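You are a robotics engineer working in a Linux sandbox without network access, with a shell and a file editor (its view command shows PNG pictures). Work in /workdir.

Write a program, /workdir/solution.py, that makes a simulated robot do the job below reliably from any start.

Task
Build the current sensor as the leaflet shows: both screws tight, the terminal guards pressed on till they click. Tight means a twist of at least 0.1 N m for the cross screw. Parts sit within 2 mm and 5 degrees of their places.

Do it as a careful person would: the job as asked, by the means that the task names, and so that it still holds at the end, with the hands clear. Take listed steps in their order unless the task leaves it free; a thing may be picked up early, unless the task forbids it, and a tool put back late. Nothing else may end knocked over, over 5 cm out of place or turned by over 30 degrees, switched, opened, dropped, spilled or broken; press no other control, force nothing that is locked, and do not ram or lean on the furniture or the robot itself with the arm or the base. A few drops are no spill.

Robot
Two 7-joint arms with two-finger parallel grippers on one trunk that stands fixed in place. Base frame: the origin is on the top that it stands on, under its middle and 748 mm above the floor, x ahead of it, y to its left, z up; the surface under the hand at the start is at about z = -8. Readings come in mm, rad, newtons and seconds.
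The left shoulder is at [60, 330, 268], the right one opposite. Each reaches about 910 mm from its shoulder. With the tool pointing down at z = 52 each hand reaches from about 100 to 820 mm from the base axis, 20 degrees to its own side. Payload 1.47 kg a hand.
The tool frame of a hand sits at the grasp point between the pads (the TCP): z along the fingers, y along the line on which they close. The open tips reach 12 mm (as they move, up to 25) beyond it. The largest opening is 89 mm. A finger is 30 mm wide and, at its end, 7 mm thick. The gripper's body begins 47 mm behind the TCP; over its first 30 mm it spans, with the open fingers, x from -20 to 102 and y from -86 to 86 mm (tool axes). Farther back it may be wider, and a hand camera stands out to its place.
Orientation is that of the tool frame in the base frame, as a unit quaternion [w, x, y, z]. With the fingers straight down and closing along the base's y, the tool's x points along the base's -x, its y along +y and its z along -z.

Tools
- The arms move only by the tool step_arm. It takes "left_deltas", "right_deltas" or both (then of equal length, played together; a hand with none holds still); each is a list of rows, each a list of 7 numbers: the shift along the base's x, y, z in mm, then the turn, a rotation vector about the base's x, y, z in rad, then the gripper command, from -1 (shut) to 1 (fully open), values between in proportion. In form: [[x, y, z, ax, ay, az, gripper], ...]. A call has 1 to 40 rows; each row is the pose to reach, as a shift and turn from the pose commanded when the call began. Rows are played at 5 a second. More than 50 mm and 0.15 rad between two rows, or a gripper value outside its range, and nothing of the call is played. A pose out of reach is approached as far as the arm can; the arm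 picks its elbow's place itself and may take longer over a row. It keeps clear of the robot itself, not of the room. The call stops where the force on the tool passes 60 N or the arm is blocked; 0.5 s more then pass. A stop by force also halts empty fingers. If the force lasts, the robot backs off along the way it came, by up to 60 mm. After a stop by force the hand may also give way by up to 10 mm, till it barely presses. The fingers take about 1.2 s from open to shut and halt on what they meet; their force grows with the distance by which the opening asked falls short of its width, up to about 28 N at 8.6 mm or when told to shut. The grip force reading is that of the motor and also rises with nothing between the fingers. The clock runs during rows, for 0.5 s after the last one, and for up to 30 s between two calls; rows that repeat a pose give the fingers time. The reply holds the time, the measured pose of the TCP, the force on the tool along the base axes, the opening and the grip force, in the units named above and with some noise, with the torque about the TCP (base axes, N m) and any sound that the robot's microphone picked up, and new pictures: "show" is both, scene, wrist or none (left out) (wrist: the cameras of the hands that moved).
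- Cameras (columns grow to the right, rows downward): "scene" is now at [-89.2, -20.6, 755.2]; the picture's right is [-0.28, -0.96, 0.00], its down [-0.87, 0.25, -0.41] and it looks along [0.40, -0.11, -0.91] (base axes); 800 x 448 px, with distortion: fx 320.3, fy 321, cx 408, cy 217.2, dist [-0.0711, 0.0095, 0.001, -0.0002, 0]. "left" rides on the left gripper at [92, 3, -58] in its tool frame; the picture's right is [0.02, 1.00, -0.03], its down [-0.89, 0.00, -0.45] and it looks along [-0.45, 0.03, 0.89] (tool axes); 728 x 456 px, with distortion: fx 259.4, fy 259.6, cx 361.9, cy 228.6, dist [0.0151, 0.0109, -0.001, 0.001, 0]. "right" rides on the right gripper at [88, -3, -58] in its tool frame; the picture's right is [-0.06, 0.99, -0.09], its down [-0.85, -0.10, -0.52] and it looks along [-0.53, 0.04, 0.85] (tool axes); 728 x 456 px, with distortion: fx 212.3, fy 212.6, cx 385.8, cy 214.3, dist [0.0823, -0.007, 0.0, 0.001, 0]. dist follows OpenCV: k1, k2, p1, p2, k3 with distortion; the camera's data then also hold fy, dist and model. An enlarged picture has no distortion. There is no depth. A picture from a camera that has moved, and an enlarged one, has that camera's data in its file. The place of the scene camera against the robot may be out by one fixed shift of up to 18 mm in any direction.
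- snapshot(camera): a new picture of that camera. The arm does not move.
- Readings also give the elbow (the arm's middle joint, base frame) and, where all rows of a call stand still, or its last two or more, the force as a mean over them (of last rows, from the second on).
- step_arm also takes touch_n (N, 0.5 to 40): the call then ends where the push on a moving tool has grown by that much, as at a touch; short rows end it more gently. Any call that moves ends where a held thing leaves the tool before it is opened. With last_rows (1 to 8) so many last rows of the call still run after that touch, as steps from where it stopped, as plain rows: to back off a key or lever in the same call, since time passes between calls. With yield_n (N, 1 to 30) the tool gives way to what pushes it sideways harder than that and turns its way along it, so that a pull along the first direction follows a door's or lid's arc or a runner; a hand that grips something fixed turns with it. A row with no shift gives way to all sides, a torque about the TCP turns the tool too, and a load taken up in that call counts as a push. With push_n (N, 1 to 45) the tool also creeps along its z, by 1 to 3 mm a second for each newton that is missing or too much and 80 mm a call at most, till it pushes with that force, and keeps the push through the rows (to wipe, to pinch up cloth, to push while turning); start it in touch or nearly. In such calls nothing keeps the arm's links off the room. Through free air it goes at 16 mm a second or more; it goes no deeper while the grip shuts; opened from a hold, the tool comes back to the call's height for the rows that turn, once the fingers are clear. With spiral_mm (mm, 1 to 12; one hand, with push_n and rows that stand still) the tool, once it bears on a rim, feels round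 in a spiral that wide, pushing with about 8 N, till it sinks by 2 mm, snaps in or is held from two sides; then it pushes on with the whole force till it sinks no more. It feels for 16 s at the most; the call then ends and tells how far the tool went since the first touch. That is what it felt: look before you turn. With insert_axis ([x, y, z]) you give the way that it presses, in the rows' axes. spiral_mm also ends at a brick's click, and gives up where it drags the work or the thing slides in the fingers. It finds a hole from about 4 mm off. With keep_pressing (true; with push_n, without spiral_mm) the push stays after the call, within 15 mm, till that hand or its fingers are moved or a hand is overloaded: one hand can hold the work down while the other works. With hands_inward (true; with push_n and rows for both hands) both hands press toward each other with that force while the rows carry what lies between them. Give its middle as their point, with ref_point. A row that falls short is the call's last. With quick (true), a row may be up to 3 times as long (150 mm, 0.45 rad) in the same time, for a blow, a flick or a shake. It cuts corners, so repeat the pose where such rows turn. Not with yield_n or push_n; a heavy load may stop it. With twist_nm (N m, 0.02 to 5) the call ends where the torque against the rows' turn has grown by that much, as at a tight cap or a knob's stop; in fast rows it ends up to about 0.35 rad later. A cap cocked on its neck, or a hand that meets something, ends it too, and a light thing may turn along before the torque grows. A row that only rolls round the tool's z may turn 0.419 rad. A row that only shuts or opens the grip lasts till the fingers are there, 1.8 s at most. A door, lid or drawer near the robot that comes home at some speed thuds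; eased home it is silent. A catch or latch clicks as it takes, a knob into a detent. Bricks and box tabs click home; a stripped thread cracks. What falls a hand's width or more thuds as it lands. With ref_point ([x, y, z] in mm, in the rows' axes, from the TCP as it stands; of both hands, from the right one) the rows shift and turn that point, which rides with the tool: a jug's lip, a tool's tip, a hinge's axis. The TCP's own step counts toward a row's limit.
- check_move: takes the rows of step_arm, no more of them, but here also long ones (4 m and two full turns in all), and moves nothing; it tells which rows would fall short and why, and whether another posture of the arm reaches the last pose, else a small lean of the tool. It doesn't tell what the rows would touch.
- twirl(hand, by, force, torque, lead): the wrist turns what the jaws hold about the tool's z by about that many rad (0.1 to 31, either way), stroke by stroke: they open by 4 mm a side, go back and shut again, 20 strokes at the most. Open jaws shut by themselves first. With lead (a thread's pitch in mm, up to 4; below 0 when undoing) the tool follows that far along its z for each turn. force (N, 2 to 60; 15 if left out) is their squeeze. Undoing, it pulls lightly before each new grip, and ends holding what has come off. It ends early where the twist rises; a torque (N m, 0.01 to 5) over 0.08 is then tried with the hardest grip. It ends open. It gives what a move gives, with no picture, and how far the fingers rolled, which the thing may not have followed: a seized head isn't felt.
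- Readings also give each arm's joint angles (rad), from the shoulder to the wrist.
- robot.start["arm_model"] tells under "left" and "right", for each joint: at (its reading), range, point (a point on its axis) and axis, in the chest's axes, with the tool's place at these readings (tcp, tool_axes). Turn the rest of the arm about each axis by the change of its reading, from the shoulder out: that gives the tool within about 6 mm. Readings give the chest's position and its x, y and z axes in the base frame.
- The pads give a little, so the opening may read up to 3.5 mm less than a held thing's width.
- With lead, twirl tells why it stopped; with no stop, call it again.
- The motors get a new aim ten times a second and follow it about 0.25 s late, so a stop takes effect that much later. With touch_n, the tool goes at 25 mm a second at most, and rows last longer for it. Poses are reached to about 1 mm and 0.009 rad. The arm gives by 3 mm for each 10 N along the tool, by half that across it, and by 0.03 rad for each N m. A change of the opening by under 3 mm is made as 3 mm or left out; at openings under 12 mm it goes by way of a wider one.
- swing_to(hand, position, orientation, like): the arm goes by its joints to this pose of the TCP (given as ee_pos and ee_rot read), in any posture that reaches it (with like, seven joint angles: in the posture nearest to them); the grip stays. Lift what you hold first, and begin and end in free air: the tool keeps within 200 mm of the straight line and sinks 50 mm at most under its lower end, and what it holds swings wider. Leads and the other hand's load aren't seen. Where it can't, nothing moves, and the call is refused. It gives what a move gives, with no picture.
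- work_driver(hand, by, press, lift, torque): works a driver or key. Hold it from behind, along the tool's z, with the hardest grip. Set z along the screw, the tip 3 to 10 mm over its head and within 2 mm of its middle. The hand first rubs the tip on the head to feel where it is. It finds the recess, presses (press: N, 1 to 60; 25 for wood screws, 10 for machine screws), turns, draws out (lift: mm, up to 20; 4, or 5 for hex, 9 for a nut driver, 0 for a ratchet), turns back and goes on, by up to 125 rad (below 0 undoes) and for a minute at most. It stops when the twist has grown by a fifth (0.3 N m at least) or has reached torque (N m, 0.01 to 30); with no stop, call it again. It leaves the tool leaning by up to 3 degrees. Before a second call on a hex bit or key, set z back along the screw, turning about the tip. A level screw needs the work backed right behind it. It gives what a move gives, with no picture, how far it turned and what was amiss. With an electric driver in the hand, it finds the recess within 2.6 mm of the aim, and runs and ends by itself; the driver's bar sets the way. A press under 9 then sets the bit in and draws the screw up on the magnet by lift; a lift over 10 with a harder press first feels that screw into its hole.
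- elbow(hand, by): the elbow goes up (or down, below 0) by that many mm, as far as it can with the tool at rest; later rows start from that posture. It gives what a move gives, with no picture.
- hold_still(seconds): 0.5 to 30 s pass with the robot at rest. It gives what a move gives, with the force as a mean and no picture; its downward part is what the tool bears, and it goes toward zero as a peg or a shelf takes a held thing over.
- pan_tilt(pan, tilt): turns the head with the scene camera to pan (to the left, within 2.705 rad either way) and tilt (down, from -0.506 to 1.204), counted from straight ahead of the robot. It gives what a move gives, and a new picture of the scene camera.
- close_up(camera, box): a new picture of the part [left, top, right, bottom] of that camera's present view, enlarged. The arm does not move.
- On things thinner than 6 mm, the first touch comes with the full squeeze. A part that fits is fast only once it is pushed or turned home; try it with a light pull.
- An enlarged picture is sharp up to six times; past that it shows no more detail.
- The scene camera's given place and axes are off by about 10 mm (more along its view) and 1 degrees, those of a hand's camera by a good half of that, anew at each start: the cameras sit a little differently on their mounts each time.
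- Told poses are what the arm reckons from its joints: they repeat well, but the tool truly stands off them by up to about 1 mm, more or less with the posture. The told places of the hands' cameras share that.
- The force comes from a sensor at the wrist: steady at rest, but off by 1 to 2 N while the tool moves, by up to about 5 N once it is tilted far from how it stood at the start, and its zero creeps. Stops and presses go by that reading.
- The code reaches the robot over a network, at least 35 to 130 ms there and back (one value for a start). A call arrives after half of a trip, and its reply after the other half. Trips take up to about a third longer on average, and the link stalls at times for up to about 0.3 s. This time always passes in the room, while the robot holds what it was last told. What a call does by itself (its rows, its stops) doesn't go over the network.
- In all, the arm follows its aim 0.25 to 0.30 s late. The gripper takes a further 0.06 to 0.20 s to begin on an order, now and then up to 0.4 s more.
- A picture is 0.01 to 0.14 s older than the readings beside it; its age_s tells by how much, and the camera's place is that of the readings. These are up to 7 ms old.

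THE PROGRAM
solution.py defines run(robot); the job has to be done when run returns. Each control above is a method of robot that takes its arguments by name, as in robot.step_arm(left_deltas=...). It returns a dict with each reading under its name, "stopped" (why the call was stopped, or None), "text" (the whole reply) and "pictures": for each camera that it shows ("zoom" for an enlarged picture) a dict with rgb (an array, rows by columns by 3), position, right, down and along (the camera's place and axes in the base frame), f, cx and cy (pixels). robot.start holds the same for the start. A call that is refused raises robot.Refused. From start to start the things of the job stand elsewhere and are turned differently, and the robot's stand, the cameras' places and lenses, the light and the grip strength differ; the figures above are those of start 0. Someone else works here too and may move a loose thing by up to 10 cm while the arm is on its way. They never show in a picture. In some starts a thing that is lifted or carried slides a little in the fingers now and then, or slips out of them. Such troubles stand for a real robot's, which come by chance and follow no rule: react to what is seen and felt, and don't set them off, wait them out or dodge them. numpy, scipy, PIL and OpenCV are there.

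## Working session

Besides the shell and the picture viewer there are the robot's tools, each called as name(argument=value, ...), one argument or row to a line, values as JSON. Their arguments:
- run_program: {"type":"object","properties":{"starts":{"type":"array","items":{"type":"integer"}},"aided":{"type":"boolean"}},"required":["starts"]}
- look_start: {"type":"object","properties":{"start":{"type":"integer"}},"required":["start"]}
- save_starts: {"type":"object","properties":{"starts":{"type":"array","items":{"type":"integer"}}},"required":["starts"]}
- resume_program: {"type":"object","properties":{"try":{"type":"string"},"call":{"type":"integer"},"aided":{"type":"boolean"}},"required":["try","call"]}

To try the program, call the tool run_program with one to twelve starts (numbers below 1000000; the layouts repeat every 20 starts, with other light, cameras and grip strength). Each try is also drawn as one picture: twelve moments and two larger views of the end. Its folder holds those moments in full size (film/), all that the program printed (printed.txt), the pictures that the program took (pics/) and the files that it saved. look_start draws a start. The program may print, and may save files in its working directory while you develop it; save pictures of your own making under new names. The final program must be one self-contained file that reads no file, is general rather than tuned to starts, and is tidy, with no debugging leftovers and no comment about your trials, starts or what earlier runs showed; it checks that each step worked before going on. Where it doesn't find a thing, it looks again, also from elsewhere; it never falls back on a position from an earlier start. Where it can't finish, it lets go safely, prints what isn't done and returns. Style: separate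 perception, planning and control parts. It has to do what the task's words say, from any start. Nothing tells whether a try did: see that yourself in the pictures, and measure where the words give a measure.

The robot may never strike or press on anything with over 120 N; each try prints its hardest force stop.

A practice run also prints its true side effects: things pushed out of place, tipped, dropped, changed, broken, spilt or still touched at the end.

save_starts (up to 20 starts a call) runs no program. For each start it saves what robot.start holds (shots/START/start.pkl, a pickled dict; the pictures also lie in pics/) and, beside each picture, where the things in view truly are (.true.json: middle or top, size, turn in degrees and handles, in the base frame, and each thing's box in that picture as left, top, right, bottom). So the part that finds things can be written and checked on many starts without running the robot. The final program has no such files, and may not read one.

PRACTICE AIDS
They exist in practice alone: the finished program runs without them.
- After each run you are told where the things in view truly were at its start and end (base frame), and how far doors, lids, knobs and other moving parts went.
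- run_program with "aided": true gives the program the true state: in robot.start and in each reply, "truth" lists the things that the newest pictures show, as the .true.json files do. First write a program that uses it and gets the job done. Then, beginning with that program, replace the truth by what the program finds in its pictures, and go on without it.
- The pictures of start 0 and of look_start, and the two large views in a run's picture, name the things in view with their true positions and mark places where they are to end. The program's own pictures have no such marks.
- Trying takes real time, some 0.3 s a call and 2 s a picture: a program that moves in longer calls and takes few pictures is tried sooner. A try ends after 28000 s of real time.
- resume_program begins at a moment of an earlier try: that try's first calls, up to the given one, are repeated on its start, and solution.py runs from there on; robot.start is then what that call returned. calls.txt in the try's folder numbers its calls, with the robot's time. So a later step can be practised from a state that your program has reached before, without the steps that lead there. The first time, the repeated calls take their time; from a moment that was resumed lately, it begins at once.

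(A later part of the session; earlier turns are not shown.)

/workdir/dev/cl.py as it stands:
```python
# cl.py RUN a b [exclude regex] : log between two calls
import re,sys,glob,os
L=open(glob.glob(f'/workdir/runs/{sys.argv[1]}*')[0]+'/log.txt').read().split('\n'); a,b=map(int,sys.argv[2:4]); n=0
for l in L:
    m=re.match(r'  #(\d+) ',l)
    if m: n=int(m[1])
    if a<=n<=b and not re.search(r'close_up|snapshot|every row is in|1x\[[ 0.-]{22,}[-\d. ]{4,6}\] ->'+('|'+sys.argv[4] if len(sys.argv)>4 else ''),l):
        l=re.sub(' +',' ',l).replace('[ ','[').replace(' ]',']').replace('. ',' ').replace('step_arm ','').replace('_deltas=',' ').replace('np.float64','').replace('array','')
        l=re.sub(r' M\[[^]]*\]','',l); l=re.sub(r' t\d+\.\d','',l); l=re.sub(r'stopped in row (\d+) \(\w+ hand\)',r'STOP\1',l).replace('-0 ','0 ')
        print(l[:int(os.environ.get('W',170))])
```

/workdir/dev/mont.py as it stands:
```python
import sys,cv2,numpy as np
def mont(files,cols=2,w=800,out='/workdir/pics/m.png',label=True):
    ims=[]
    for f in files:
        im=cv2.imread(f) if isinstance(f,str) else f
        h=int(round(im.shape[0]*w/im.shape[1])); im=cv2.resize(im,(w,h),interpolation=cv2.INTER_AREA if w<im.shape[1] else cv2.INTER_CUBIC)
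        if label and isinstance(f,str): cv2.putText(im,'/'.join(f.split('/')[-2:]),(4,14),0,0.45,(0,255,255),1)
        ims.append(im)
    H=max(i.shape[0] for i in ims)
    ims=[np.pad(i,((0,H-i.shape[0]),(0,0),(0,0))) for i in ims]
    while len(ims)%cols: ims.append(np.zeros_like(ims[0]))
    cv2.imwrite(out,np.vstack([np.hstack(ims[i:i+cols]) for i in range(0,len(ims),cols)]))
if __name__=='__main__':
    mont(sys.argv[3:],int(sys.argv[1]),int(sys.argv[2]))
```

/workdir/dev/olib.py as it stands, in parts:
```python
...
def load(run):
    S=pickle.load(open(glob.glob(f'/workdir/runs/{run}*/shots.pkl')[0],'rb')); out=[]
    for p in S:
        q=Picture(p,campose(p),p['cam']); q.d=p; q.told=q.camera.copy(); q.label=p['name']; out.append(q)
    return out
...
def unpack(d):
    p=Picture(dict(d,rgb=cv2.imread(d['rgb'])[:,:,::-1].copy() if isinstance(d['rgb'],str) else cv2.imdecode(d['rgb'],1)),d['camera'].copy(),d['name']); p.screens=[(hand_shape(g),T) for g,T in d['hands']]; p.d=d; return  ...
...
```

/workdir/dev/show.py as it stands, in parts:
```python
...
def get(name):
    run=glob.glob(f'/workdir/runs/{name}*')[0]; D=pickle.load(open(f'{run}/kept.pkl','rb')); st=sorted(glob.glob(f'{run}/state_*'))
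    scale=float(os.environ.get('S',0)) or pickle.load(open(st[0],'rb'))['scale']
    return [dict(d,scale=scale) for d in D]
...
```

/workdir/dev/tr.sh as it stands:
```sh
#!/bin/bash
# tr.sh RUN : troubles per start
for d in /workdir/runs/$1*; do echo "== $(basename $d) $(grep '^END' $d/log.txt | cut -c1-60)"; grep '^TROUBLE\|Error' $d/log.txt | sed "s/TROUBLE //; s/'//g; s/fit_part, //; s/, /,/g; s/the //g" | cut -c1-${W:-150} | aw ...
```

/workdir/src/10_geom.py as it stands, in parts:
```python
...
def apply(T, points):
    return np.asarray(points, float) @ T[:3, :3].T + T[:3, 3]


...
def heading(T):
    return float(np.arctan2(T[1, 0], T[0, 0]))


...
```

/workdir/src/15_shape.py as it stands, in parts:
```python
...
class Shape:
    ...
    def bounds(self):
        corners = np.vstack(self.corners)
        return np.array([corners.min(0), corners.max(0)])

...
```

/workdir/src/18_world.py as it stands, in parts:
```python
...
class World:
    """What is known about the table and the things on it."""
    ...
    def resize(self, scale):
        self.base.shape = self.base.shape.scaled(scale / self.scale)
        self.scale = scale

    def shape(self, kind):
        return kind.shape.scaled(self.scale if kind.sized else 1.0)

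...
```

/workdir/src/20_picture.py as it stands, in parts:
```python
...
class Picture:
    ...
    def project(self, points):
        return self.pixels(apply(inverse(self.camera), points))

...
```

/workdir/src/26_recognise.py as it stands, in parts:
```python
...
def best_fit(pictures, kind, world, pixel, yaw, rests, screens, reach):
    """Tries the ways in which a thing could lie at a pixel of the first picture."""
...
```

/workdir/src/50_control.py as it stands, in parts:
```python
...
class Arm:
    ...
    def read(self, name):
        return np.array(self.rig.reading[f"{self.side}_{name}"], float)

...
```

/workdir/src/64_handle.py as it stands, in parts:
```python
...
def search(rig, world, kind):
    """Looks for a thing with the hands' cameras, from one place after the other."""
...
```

View /workdir/pics/m.png

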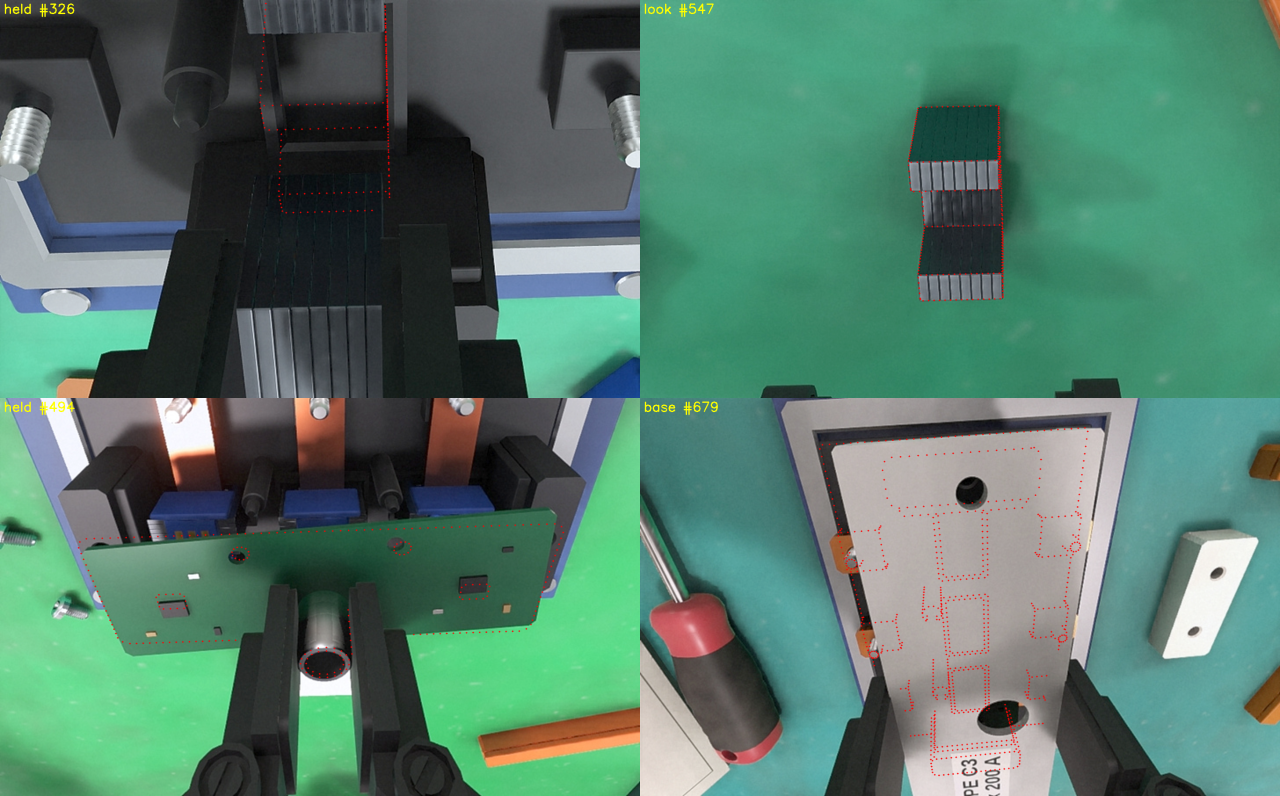

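```bash
cd /workdir
grep -n 'doubt' src/*.py; cat > dev/t15.py <<'E'
exec(open('/workdir/dev/olib.py').read())
for run in sorted(glob.glob('/workdir/runs/02[78]*')):
    D=pickle.load(open(run+'/kept.pkl','rb')); st=pickle.load(open(sorted(glob.glob(run+'/state_*'))[0],'rb'))
    w=World(); w.table=st['table']; w.resize(st['scale']); out=[]
    for d in D:
        if d['label']=='look' and d.get('kind') in('core','sensing block','terminal guard'):
            p=unpack(d); kind=next(k for k in KINDS if k.name==d['kind']); sh=w.shape(kind); c=apply(d['fit'],sh.bounds.mean(0)); r=[]
            for rests in (kind.rests,*[[x] for x in ON_OTHER_FACES]):
                r.append(best_fit([p],kind,w,p.project(c),heading(d['fit']),rests,[],10).support)
            out.append(f"{d['n']}{d['kind'][0]}:"+'/'.join(f'{100*x:.0f}' for x in r))
    print(run[-3:],*out)
E
python3 dev/t15.py
```

```text
src/20_picture.py:213:    x, doubt = x.copy(), np.zeros(len(x))
src/20_picture.py:215:    doubt[free] = np.sqrt(np.diag(np.linalg.inv(information))) * sigma[free]
src/20_picture.py:216:    return x, doubt
src/20_picture.py:227:    def __init__(self, T, support, doubt):
src/20_picture.py:228:        self.pose, self.support, self.doubt = T, support, doubt
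src/20_picture.py:253:        x, doubt = settle(sightings, model, x, np.asarray(sigma, float), reach / 3)
src/20_picture.py:257:    return Fit(nudged(frame, x) @ inside, support(sightings, model(x), shape.roughness), doubt)
109 74c:93/40/84/68 113c:95/49/91/73 152c:93/47/87/66 307s:91/47/90/62 361s:91/55/90/64
114 77c:79/47/76/67 119c:94/47/90/70 156c:92/55/88/67 218c:57/84/59/52 259c:94/51/90/68 298c:93/52/89/68 337c:55/85/58/52 380c:70/56/74/82 416c:69/57/75/83 452c:69/56/75/83 488c:69/56/74/86 524c:70/56/73/84 560c:68/56/75/85
100 79c:93/42/82/58 115c:91/40/79/69 157c:88/57/62/58 183c:92/38/83/56 356s:89/54/87/64 406s:88/65/85/54 427s:86/45/86/60 464s:91/50/91/42 488s:88/59/88/65 528s:91/58/90/63 554s:89/56/88/66
101 78c:96/39/84/57 110c:96/40/86/55 149c:95/39/84/62 188c:91/56/60/61 213c:94/37/86/59 381s:90/48/90/65 419s:89/47/90/60 457s:90/49/93/48 478s:87/39/86/59
102 74c:94/46/89/68 165c:89/58/82/66 190c:94/53/92/70 230c:62/64/89/55 256c:56/90/57/54 279c:73/51/96/70 355c:78/50/97/70 376c:76/49/95/66 431c:94/52/92/73 512c:91/46/87/68 547c:88/49/85/61
103 78c:94/43/85/58 115c:94/39/83/56 155c:95/46/85/59 316s:89/40/88/61 353s:88/47/88/63 390s:89/42/89/61
104 78c:95/43/84/60 118c:93/44/80/56 155c:94/47/83/60 194c:44/85/52/44 216c:91/38/79/53 399s:89/37/89/60 435s:88/43/87/63 479s:86/46/86/64
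105 73c:94/37/84/62 112c:88/49/83/69 152c:91/48/87/77 349s:88/56/88/69 388s:91/44/91/63 426s:89/46/88/60 729t:74/80/55/68
106 75c:93/38/85/60 117c:94/38/84/59 157c:91/46/80/59
107 79c:93/37/84/69 118c:93/47/86/62 155c:93/48/88/66 551s:88/53/88/66 593s:88/46/87/61 639s:87/56/88/57 662s:87/56/87/61
```

```bash
cd /workdir && wc -l src/*.py
```

```text
    12 src/00_head.py
    75 src/10_geom.py
   118 src/15_shape.py
   201 src/16_models.py
    57 src/17_kinds.py
   139 src/18_world.py
   276 src/20_picture.py
    78 src/22_colour.py
   104 src/24_calibrate.py
   121 src/26_recognise.py
   112 src/28_track.py
    51 src/40_kinematics.py
   179 src/42_ways.py
   220 src/44_grasps.py
   295 src/50_control.py
    54 src/60_setup.py
   189 src/64_handle.py
   172 src/65_fit.py
   117 src/66_drive.py
    80 src/68_job.py
  2650 total
```

```bash
cd /workdir && cat src/00_head.py src/10_geom.py src/15_shape.py src/16_models.py
```

```text
"""Builds the current sensor: cores, bars, sensing blocks, board, hood, screws, terminal guards."""
import functools
import itertools
import operator

import cv2
import numpy as np
from scipy import ndimage
from scipy.optimize import least_squares
from scipy.spatial import ConvexHull, cKDTree
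from scipy.spatial.distance import cdist
from scipy.spatial.transform import Rotation
# ----------------------------------------------------------------------------------------------
# Geometry (poses are 4 x 4 matrices, lengths in mm)
# ----------------------------------------------------------------------------------------------

EX, EY, EZ = np.eye(3)
AXES = (EX, EY, EZ, -EX, -EY, -EZ)
QUARTER = np.pi / 2
first = operator.itemgetter(0)


def best_of(scored, count):
    return sorted(scored, key=first, reverse=True)[:count]


def unit(v):
    v = np.asarray(v, float)
    return v / (np.linalg.norm(v, axis=-1, keepdims=True) + 1e-12)


def norm(v):
    return float(np.linalg.norm(v))


def wrap(angle, period=2 * np.pi):
    return (angle + period / 2) % period - period / 2


def rot(vector):
    return cv2.Rodrigues(np.asarray(vector, float))[0]


def rotvec(matrix):
    return Rotation.from_matrix(matrix[:3, :3]).as_rotvec()


def pose(position=(0, 0, 0), rotation=None):
    T = np.eye(4)
    T[:3, 3] = position
    if rotation is not None:
        T[:3, :3] = rotation
    return T


def turn(vector):
    return pose(rotation=rot(vector))


def inverse(T):
    return pose(-T[:3, :3].T @ T[:3, 3], T[:3, :3].T)


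def apply(T, points):
    return np.asarray(points, float) @ T[:3, :3].T + T[:3, 3]


def shifted(T, shift):
    return pose(T[:3, 3] + shift, T[:3, :3])


def heading(T):
    return float(np.arctan2(T[1, 0], T[0, 0]))


def tilt(T):
    return float(np.arccos(np.clip(T[2, 2], -1, 1)))


def difference(A, B):
    """The shift and the rotation vector that lead from pose A to pose B."""
    return B[:3, 3] - A[:3, 3], rotvec(B[:3, :3] @ A[:3, :3].T)


def tool_down(position, yaw, pitch=0.0):
    """A tool pose with the fingers down and its x along yaw; pitch leans the hand away from its camera."""
    return pose(position, rot(EZ * yaw) @ rot(EY * -pitch) @ np.diag([1.0, -1.0, -1.0]))
# ----------------------------------------------------------------------------------------------
# Models of the things
# ----------------------------------------------------------------------------------------------

class Shape:
    """A rigid thing as convex solids, with samples of the edges that a camera can see on it."""

    def __init__(self, spacing=2.0, fringe=-0.06, roughness=0.25):
        self.spacing, self.fringe, self.roughness = spacing, fringe, roughness
        self.points, self.tangents = np.zeros((0, 3)), np.zeros((0, 3))
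        self.rounds = np.zeros((0, 4))
        self.solids, self.corners = [], []

    def _fractions(self, length, least=1):
        n = max(least, int(length / self.spacing + 0.371))
        return (np.arange(n) + 0.5) / n

    def _add(self, points, tangents):
        self.points = np.vstack([self.points, points])
        self.tangents = np.vstack([self.tangents, np.broadcast_to(tangents, points.shape)])

    def line(self, a, b):
        a, b = np.array(a, float), np.array(b, float)
        self._add(a + self._fractions(norm(b - a))[:, None] * (b - a), unit(b - a))

    def loop(self, corners):
        for a, b in zip(corners, np.roll(corners, 1, 0)):
            self.line(a, b)

    def circle(self, x, y, z, radius):
        angles = 2 * np.pi * self._fractions(2 * np.pi * radius, 12)
        ring = np.stack([np.cos(angles), np.sin(angles), 0 * angles], 1)
        self._add((x, y, z) + radius * ring, np.cross(EZ, ring))

    def solid(self, corners):
        corners = np.array(corners, float)
        self.solids.append(np.unique(ConvexHull(corners).equations.round(6), axis=0))
        self.corners.append(corners)

    def prism(self, outline, low, high, edges="tbs"):
        """An upright solid; edges names those that show: t(op), b(ottom), s(ides)."""
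        bottom, top = lifted(outline, low), lifted(outline, high)
        self.solid([*bottom, *top])
        if "t" in edges:
            self.loop(top)
        if "b" in edges:
            self.loop(bottom)
        if "s" in edges:
            for a, b in zip(bottom, top):
                self.line(a, b)

    def cylinder(self, x, y, low, high, radius, top_radius=None, edges="ts"):
        top_radius = radius if top_radius is None else top_radius
        self.solid([*lifted(disc(x, y, radius), low), *lifted(disc(x, y, top_radius), high)])
        if "t" in edges:
            self.circle(x, y, high, top_radius)
        if "b" in edges:
            self.circle(x, y, low, radius)
        if "s" in edges:
            a, b = np.array([x, y, low, radius]), np.array([x, y, high, top_radius])
            self.rounds = np.vstack([self.rounds, a + self._fractions(high - low, 2)[:, None] * (b - a)])

    def scaled(self, scale):
        copy = Shape(self.spacing, self.fringe, self.roughness)
        copy.points, copy.tangents, copy.rounds = self.points * scale, self.tangents, self.rounds * scale
        copy.solids = [planes * (1, 1, 1, scale) for planes in self.solids]
        copy.corners = [corners * scale for corners in self.corners]
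        return copy

    def bounds(self):
        corners = np.vstack(self.corners)
        return np.array([corners.min(0), corners.max(0)])

    @property
    def box(self):
        return np.array(box_corners(*self.bounds.T))

    def edges(self, eye):
        """Edge samples and their tangents, with the outlines of round parts as seen from eye."""
        centres, radii = self.rounds[:, :3], self.rounds[:, 3:]
        side = radii * unit(np.cross(EZ, eye - centres))
        return (np.vstack([self.points, centres + side, centres - side]),
                np.vstack([self.tangents, np.tile(EZ, (2 * len(centres), 1))]))

    def hides(self, points, eye, grown):
        """Which points lie behind the solids, grown by so many mm, as seen from eye."""
        hidden = np.zeros(len(points), bool)
        for planes in self.solids:
            far = planes[:, :3] @ eye + planes[:, 3] - grown
            if far.max() < 0:
                continue
            near = points @ planes[:, :3].T + planes[:, 3] - grown
            crossing = near / np.where(np.abs(near - far) < 1e-9, 1e-9, near - far)
            enters = np.where(near > 0, np.where(far > 0, 2, crossing), 0).max(1)
            leaves = np.where((far > 0) & (near <= 0), crossing, 1).min(1)
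            hidden |= enters < leaves
        return hidden

    def distance(self, points):
        """About how far points lie outside the solids (below 0: inside)."""
        return np.min([(points @ planes[:, :3].T + planes[:, 3]).max(-1) for planes in self.solids], 0)


def lifted(outline, z):
    return np.array([(x, y, z) for x, y in outline], float)


def disc(x, y, radius):
    return [(x + radius * np.cos(a), y + radius * np.sin(a)) for a in np.arange(12) * np.pi / 6]


def rectangle(half_x, half_y, x=0.0, y=0.0, chamfer=0.0):
    corners = []
    for k, (sx, sy) in enumerate(((1, 1), (-1, 1), (-1, -1), (1, -1))):
        pair = [(x + sx * half_x, y + sy * (half_y - chamfer)), (x + sx * (half_x - chamfer), y + sy * half_y)]
        corners += pair[::-1 if k % 2 else 1] if chamfer else pair[:1]
    return corners
SIGNS = (-1, 1)

# Sizes at scale 1. The base's x runs along it, its y toward the two pins, its z up from its underside.
PITCH, STUD_Y, PIN, SCREW_X = 42.52, 41.6, (21.26, 14.18), 70.4
FLOOR_Z, PEDESTAL_Z, STUD_Z, LEDGE_Z, TOWER_Z = 3.8, 10.45, 23.16, 28.3, 32.43
BAR_THICKNESS, GUARD_HEIGHT, HOOD_HEIGHT, HOOD_WALL, HOOD_PAD = 3.75, 13.0, 21.6, 2.84, 5.65
CONNECTOR_Y, CONNECTOR_RADIUS = -7.55, 7.0
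HEAD_RADIUS, HEAD_HEIGHT, SHANK, SHAFT = 5.15, 3.8, 11.33, 92.0
PLATE_THICKNESS = 10.0
FULL_GAP = 88.8


def base_shape():
    s = Shape(2.5)
    s.prism(rectangle(81.2, 49.08), 0, FLOOR_Z, "t")
    for x in (-PITCH, 0, PITCH):
        s.loop(lifted(rectangle(17.05, 10.73, x), 7.93))
        s.loop(lifted(rectangle(15.3, 8.75, x), 7.93))
        for k in SIGNS:
            s.prism(rectangle(8.34, 7.89, x, k * 40.21), FLOOR_Z, PEDESTAL_Z, "ts")
            s.cylinder(x, k * STUD_Y, PEDESTAL_Z + 4, STUD_Z - 1, 2.82, edges="s")
            s.circle(x, k * STUD_Y, STUD_Z, 1.89)
    for k in SIGNS:
        s.cylinder(k * PIN[0], PIN[1], FLOOR_Z, LEDGE_Z, 3.73)
        s.cylinder(k * PIN[0], PIN[1], LEDGE_Z, 33.0, 1.86, edges="s")
        s.prism(rectangle(7.12, 23.26, k * SCREW_X, 0, 1.9), FLOOR_Z, TOWER_Z, "ts")
        s.prism(rectangle(1.79, 20.69, k * 61.48), FLOOR_Z, LEDGE_Z, "ts")
        s.circle(k * SCREW_X, 0, TOWER_Z - 0.6, 2.9)
    return s


def fixture_shape():
    """The blue plate with its frame; the origin lies on the plate, under the base."""
    s = Shape(4.0)
    x, y = 87.55, 53.45
    s.prism(rectangle(x + 24.5, y + 12.5), -PLATE_THICKNESS, 0, "t")
    s.loop(lifted(rectangle(x, y), 4.55))
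    s.loop(lifted(rectangle(x + 8.82, y + 8.82, chamfer=3.08), 4.55))
    for k in SIGNS:
        s.prism(rectangle(4.4, y + 5.7, k * (x + 4.41)), 0, 4.55, "")
        s.prism(rectangle(x + 5.7, 4.4, 0, k * (y + 4.41)), 0, 4.55, "")
        for j in SIGNS:
            s.cylinder(k * (x + 16.79), j * (y + 0.67), 0, 2.62, 4.38, edges="t")
    return s


def core_shape():
    s = Shape(1.0)
    x, y, gap, floor, top = 14.12, 7.52, 8.52, 5.62, 22.65
    outline = [(-x, 0), (x, 0), (x, top), (gap, top), (gap, floor), (-gap, floor), (-gap, top), (-x, top)]
    for k in SIGNS:
        s.loop([(a, k * y, b) for a, b in outline])
        s.prism(rectangle((x - gap) / 2, y, k * (x + gap) / 2), 0, top, "")
    for a, b in outline:
        s.line((a, -y, b), (a, y, b))
    s.prism(rectangle(x, y), 0, floor, "")
    return s


def bar_shape():
    s = Shape(1.5)
    s.prism(rectangle(50.17, 7.64, chamfer=1.9), 0, BAR_THICKNESS, "tb")
    for k in SIGNS:
        for z in (0, BAR_THICKNESS):
            s.circle(k * STUD_Y, 0, z, 3.1)
    return s


def block_shape():
    s = Shape(1.0)
    for k in SIGNS:
        s.prism(rectangle(12.15, 1.2, 0, k * 9.04), 0.2, 13.35)
    s.prism(rectangle(8.12, 7.84), 0, 13.6, "tb")
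    for x in (-4.26, 0, 4.26):
        s.loop(lifted(rectangle(1.19, 3.8, x), 13.6))
    return s


def board_shape():
    s = Shape(2.0)
    s.prism(rectangle(62.45, 20.79, chamfer=1.9), 0, 1.9, "t")
    for k in SIGNS:
        s.circle(k * PIN[0], PIN[1], 1.9, 2.24)
        s.prism(rectangle(3.88, 2.88, k * 42.45, -1.89), 1.9, 2.88, "t")
    s.cylinder(0, CONNECTOR_Y, 1.9, 17.8, CONNECTOR_RADIUS, edges="s")
    for radius in (4.75, 6.15):
        s.circle(0, CONNECTOR_Y, 19.1, radius)
    return s


def hood_shape():
    s = Shape(2.5)
    x, y = 80.83, 26.5
    s.prism(rectangle(x, y), HOOD_HEIGHT - HOOD_WALL, HOOD_HEIGHT, "t")
    s.circle(0, CONNECTOR_Y, HOOD_HEIGHT, 8.34)
    for k in SIGNS:
        s.circle(k * SCREW_X, 0, HOOD_HEIGHT, 3.27)
        s.prism(rectangle(x, HOOD_WALL / 2, 0, k * (y - HOOD_WALL / 2)), 0, HOOD_HEIGHT, "")
        s.prism(rectangle(8.7, y, k * (x - 8.7)), HOOD_HEIGHT - HOOD_PAD, HOOD_HEIGHT, "")
        s.line((-x, k * y, 0), (x, k * y, 0))
        for j in SIGNS:
            s.line((j * x, k * y, 0), (j * x, k * y, HOOD_HEIGHT))
    return s


def guard_shape():
    s = Shape(1.5)
    s.prism(rectangle(54.2, 6.55, chamfer=1.9), 0, GUARD_HEIGHT)
    for x in (-PITCH, 0, PITCH):
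        s.circle(x, 0, 0, 3.25)
    return s


def screw_shape():
    """The origin lies under the head, z points from the tip to the head."""
    s = Shape(0.6)
    s.cylinder(0, 0, 0, HEAD_HEIGHT - 1, HEAD_RADIUS, edges="sb")
    s.cylinder(0, 0, HEAD_HEIGHT - 1, HEAD_HEIGHT, HEAD_RADIUS, 4.07, edges="t")
    s.cylinder(0, 0, 1 - SHANK, 0, 2.79, edges="s")
    s.cylinder(0, 0, -SHANK, 1 - SHANK, 1.94, 2.79, edges="b")
    return s


def driver_shape():
    """The origin lies at the handle's front end, z points from the tip to the handle, which is flatter along x."""
    s = Shape(2.0, roughness=1.0)
    profile = [(2, 11.0), (7, 12.2), (17, 11.2), (24, 11.6), (44, 14.8), (64, 15.4), (88, 15.5), (97, 12.5), (102, 5.0)]
    for (low, radius), (high, top_radius) in zip(profile, profile[1:]):
        s.cylinder(0, 0, low, high, radius, top_radius, "st" if high == 24 else "s")
    s.circle(0, 0, 85.5, 15.6)
    s.cylinder(0, 0, -SHAFT, 2, 2.6, edges="s")
    s.corners = [corners * (0.92, 1, 1) for corners in s.corners]
    return s


def tip_shape():
    """The screwdriver's shaft; the origin lies at its point."""
    s = Shape(0.6)
    s.cylinder(0, 0, 0, 3.2, 0.6, 2.45, edges="sb")
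    s.cylinder(0, 0, 3.2, 13.6, 2.45, edges="st")
    s.spacing = 1.5
    s.cylinder(0, 0, 13.6, SHAFT - 25, 2.6, edges="s")
    return s


def rack_shape(half_span, half_length, height):
    s = Shape(2.5)
    for k in SIGNS:
        s.prism(rectangle(4.0, half_length, k * half_span), 0, height)
    s.prism(rectangle(half_span - 4.0, 4.0), 0, 4.0, "tb")
    return s


def holder_shape():
    s = Shape(1.5)
    s.prism(rectangle(34.1, 13.3, chamfer=1.9), 0, 13.25, "tb")
    for k in SIGNS:
        s.circle(k * 17.0, 0, 12.5, 3.2)
    return s


def tip_reach(gap):
    """How far the fingertips reach beyond the TCP at this opening."""
    return np.sqrt(55.0 ** 2 - (gap / 2 - 9.0) ** 2) - 30.0


def fingers_shape():
    """The pads and plates of the fully open fingers, in the tool frame."""
    s = Shape(1.0)
    for k, (face, half, end, radius) in itertools.product(SIGNS, ((44.7, 14.8, 10.45, 2.9), (51.72, 16.07, 11.86, 4.2))):
        arc = [(half - radius * (1 - np.cos(a)), end - radius * (1 - np.sin(a))) for a in np.linspace(0, np.pi / 2, 4)]
        outline = [(half, -18), *arc, *[(-x, z) for x, z in arc[::-1]], (-half, -18)]
        front, back = ([(x, k * y, z) for x, z in outline] for y in (face, 46.4))
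        s.solid(front + back)
        for a, b in [*zip(front, front[1:]), (front[3], back[3])]:
            s.line(a, b)
    return s


def box_corners(x, y, z):
    return list(itertools.product(x, y, z))


def hand_boxes(gap):
    """The gripper as boxes in the tool frame: finger plates, their backs, links, body and camera."""
    tip, boxes = tip_reach(gap), []
    for x, y, z in (((-16, 16), (0, 7), (tip - 40, tip)), ((-8, 8), (7, 13.5), (tip - 40, tip - 8)),
                    ((-15, 15), (1, 34), (-50, tip - 41))):
        boxes += [(x, sorted(k * (gap / 2 + v) for v in y), z) for k in SIGNS]
    width = 62 + 0.27 * gap
    return boxes + [((-22, 22), (-54, 54), (-80, -47)), ((-10, 10), (-width, width), (-90, -40)),
                    ((-40, 40), (-50, 50), (-165, -80)), ((66, 104), (-20, 20), (-96, -56))]


@functools.lru_cache(None)
def hand_shape(gap):
    s = Shape(fringe=0.7)
    s.gap = gap  # DEV
    for box in hand_boxes(gap):
        s.solid(box_corners(*box))
    return s
```

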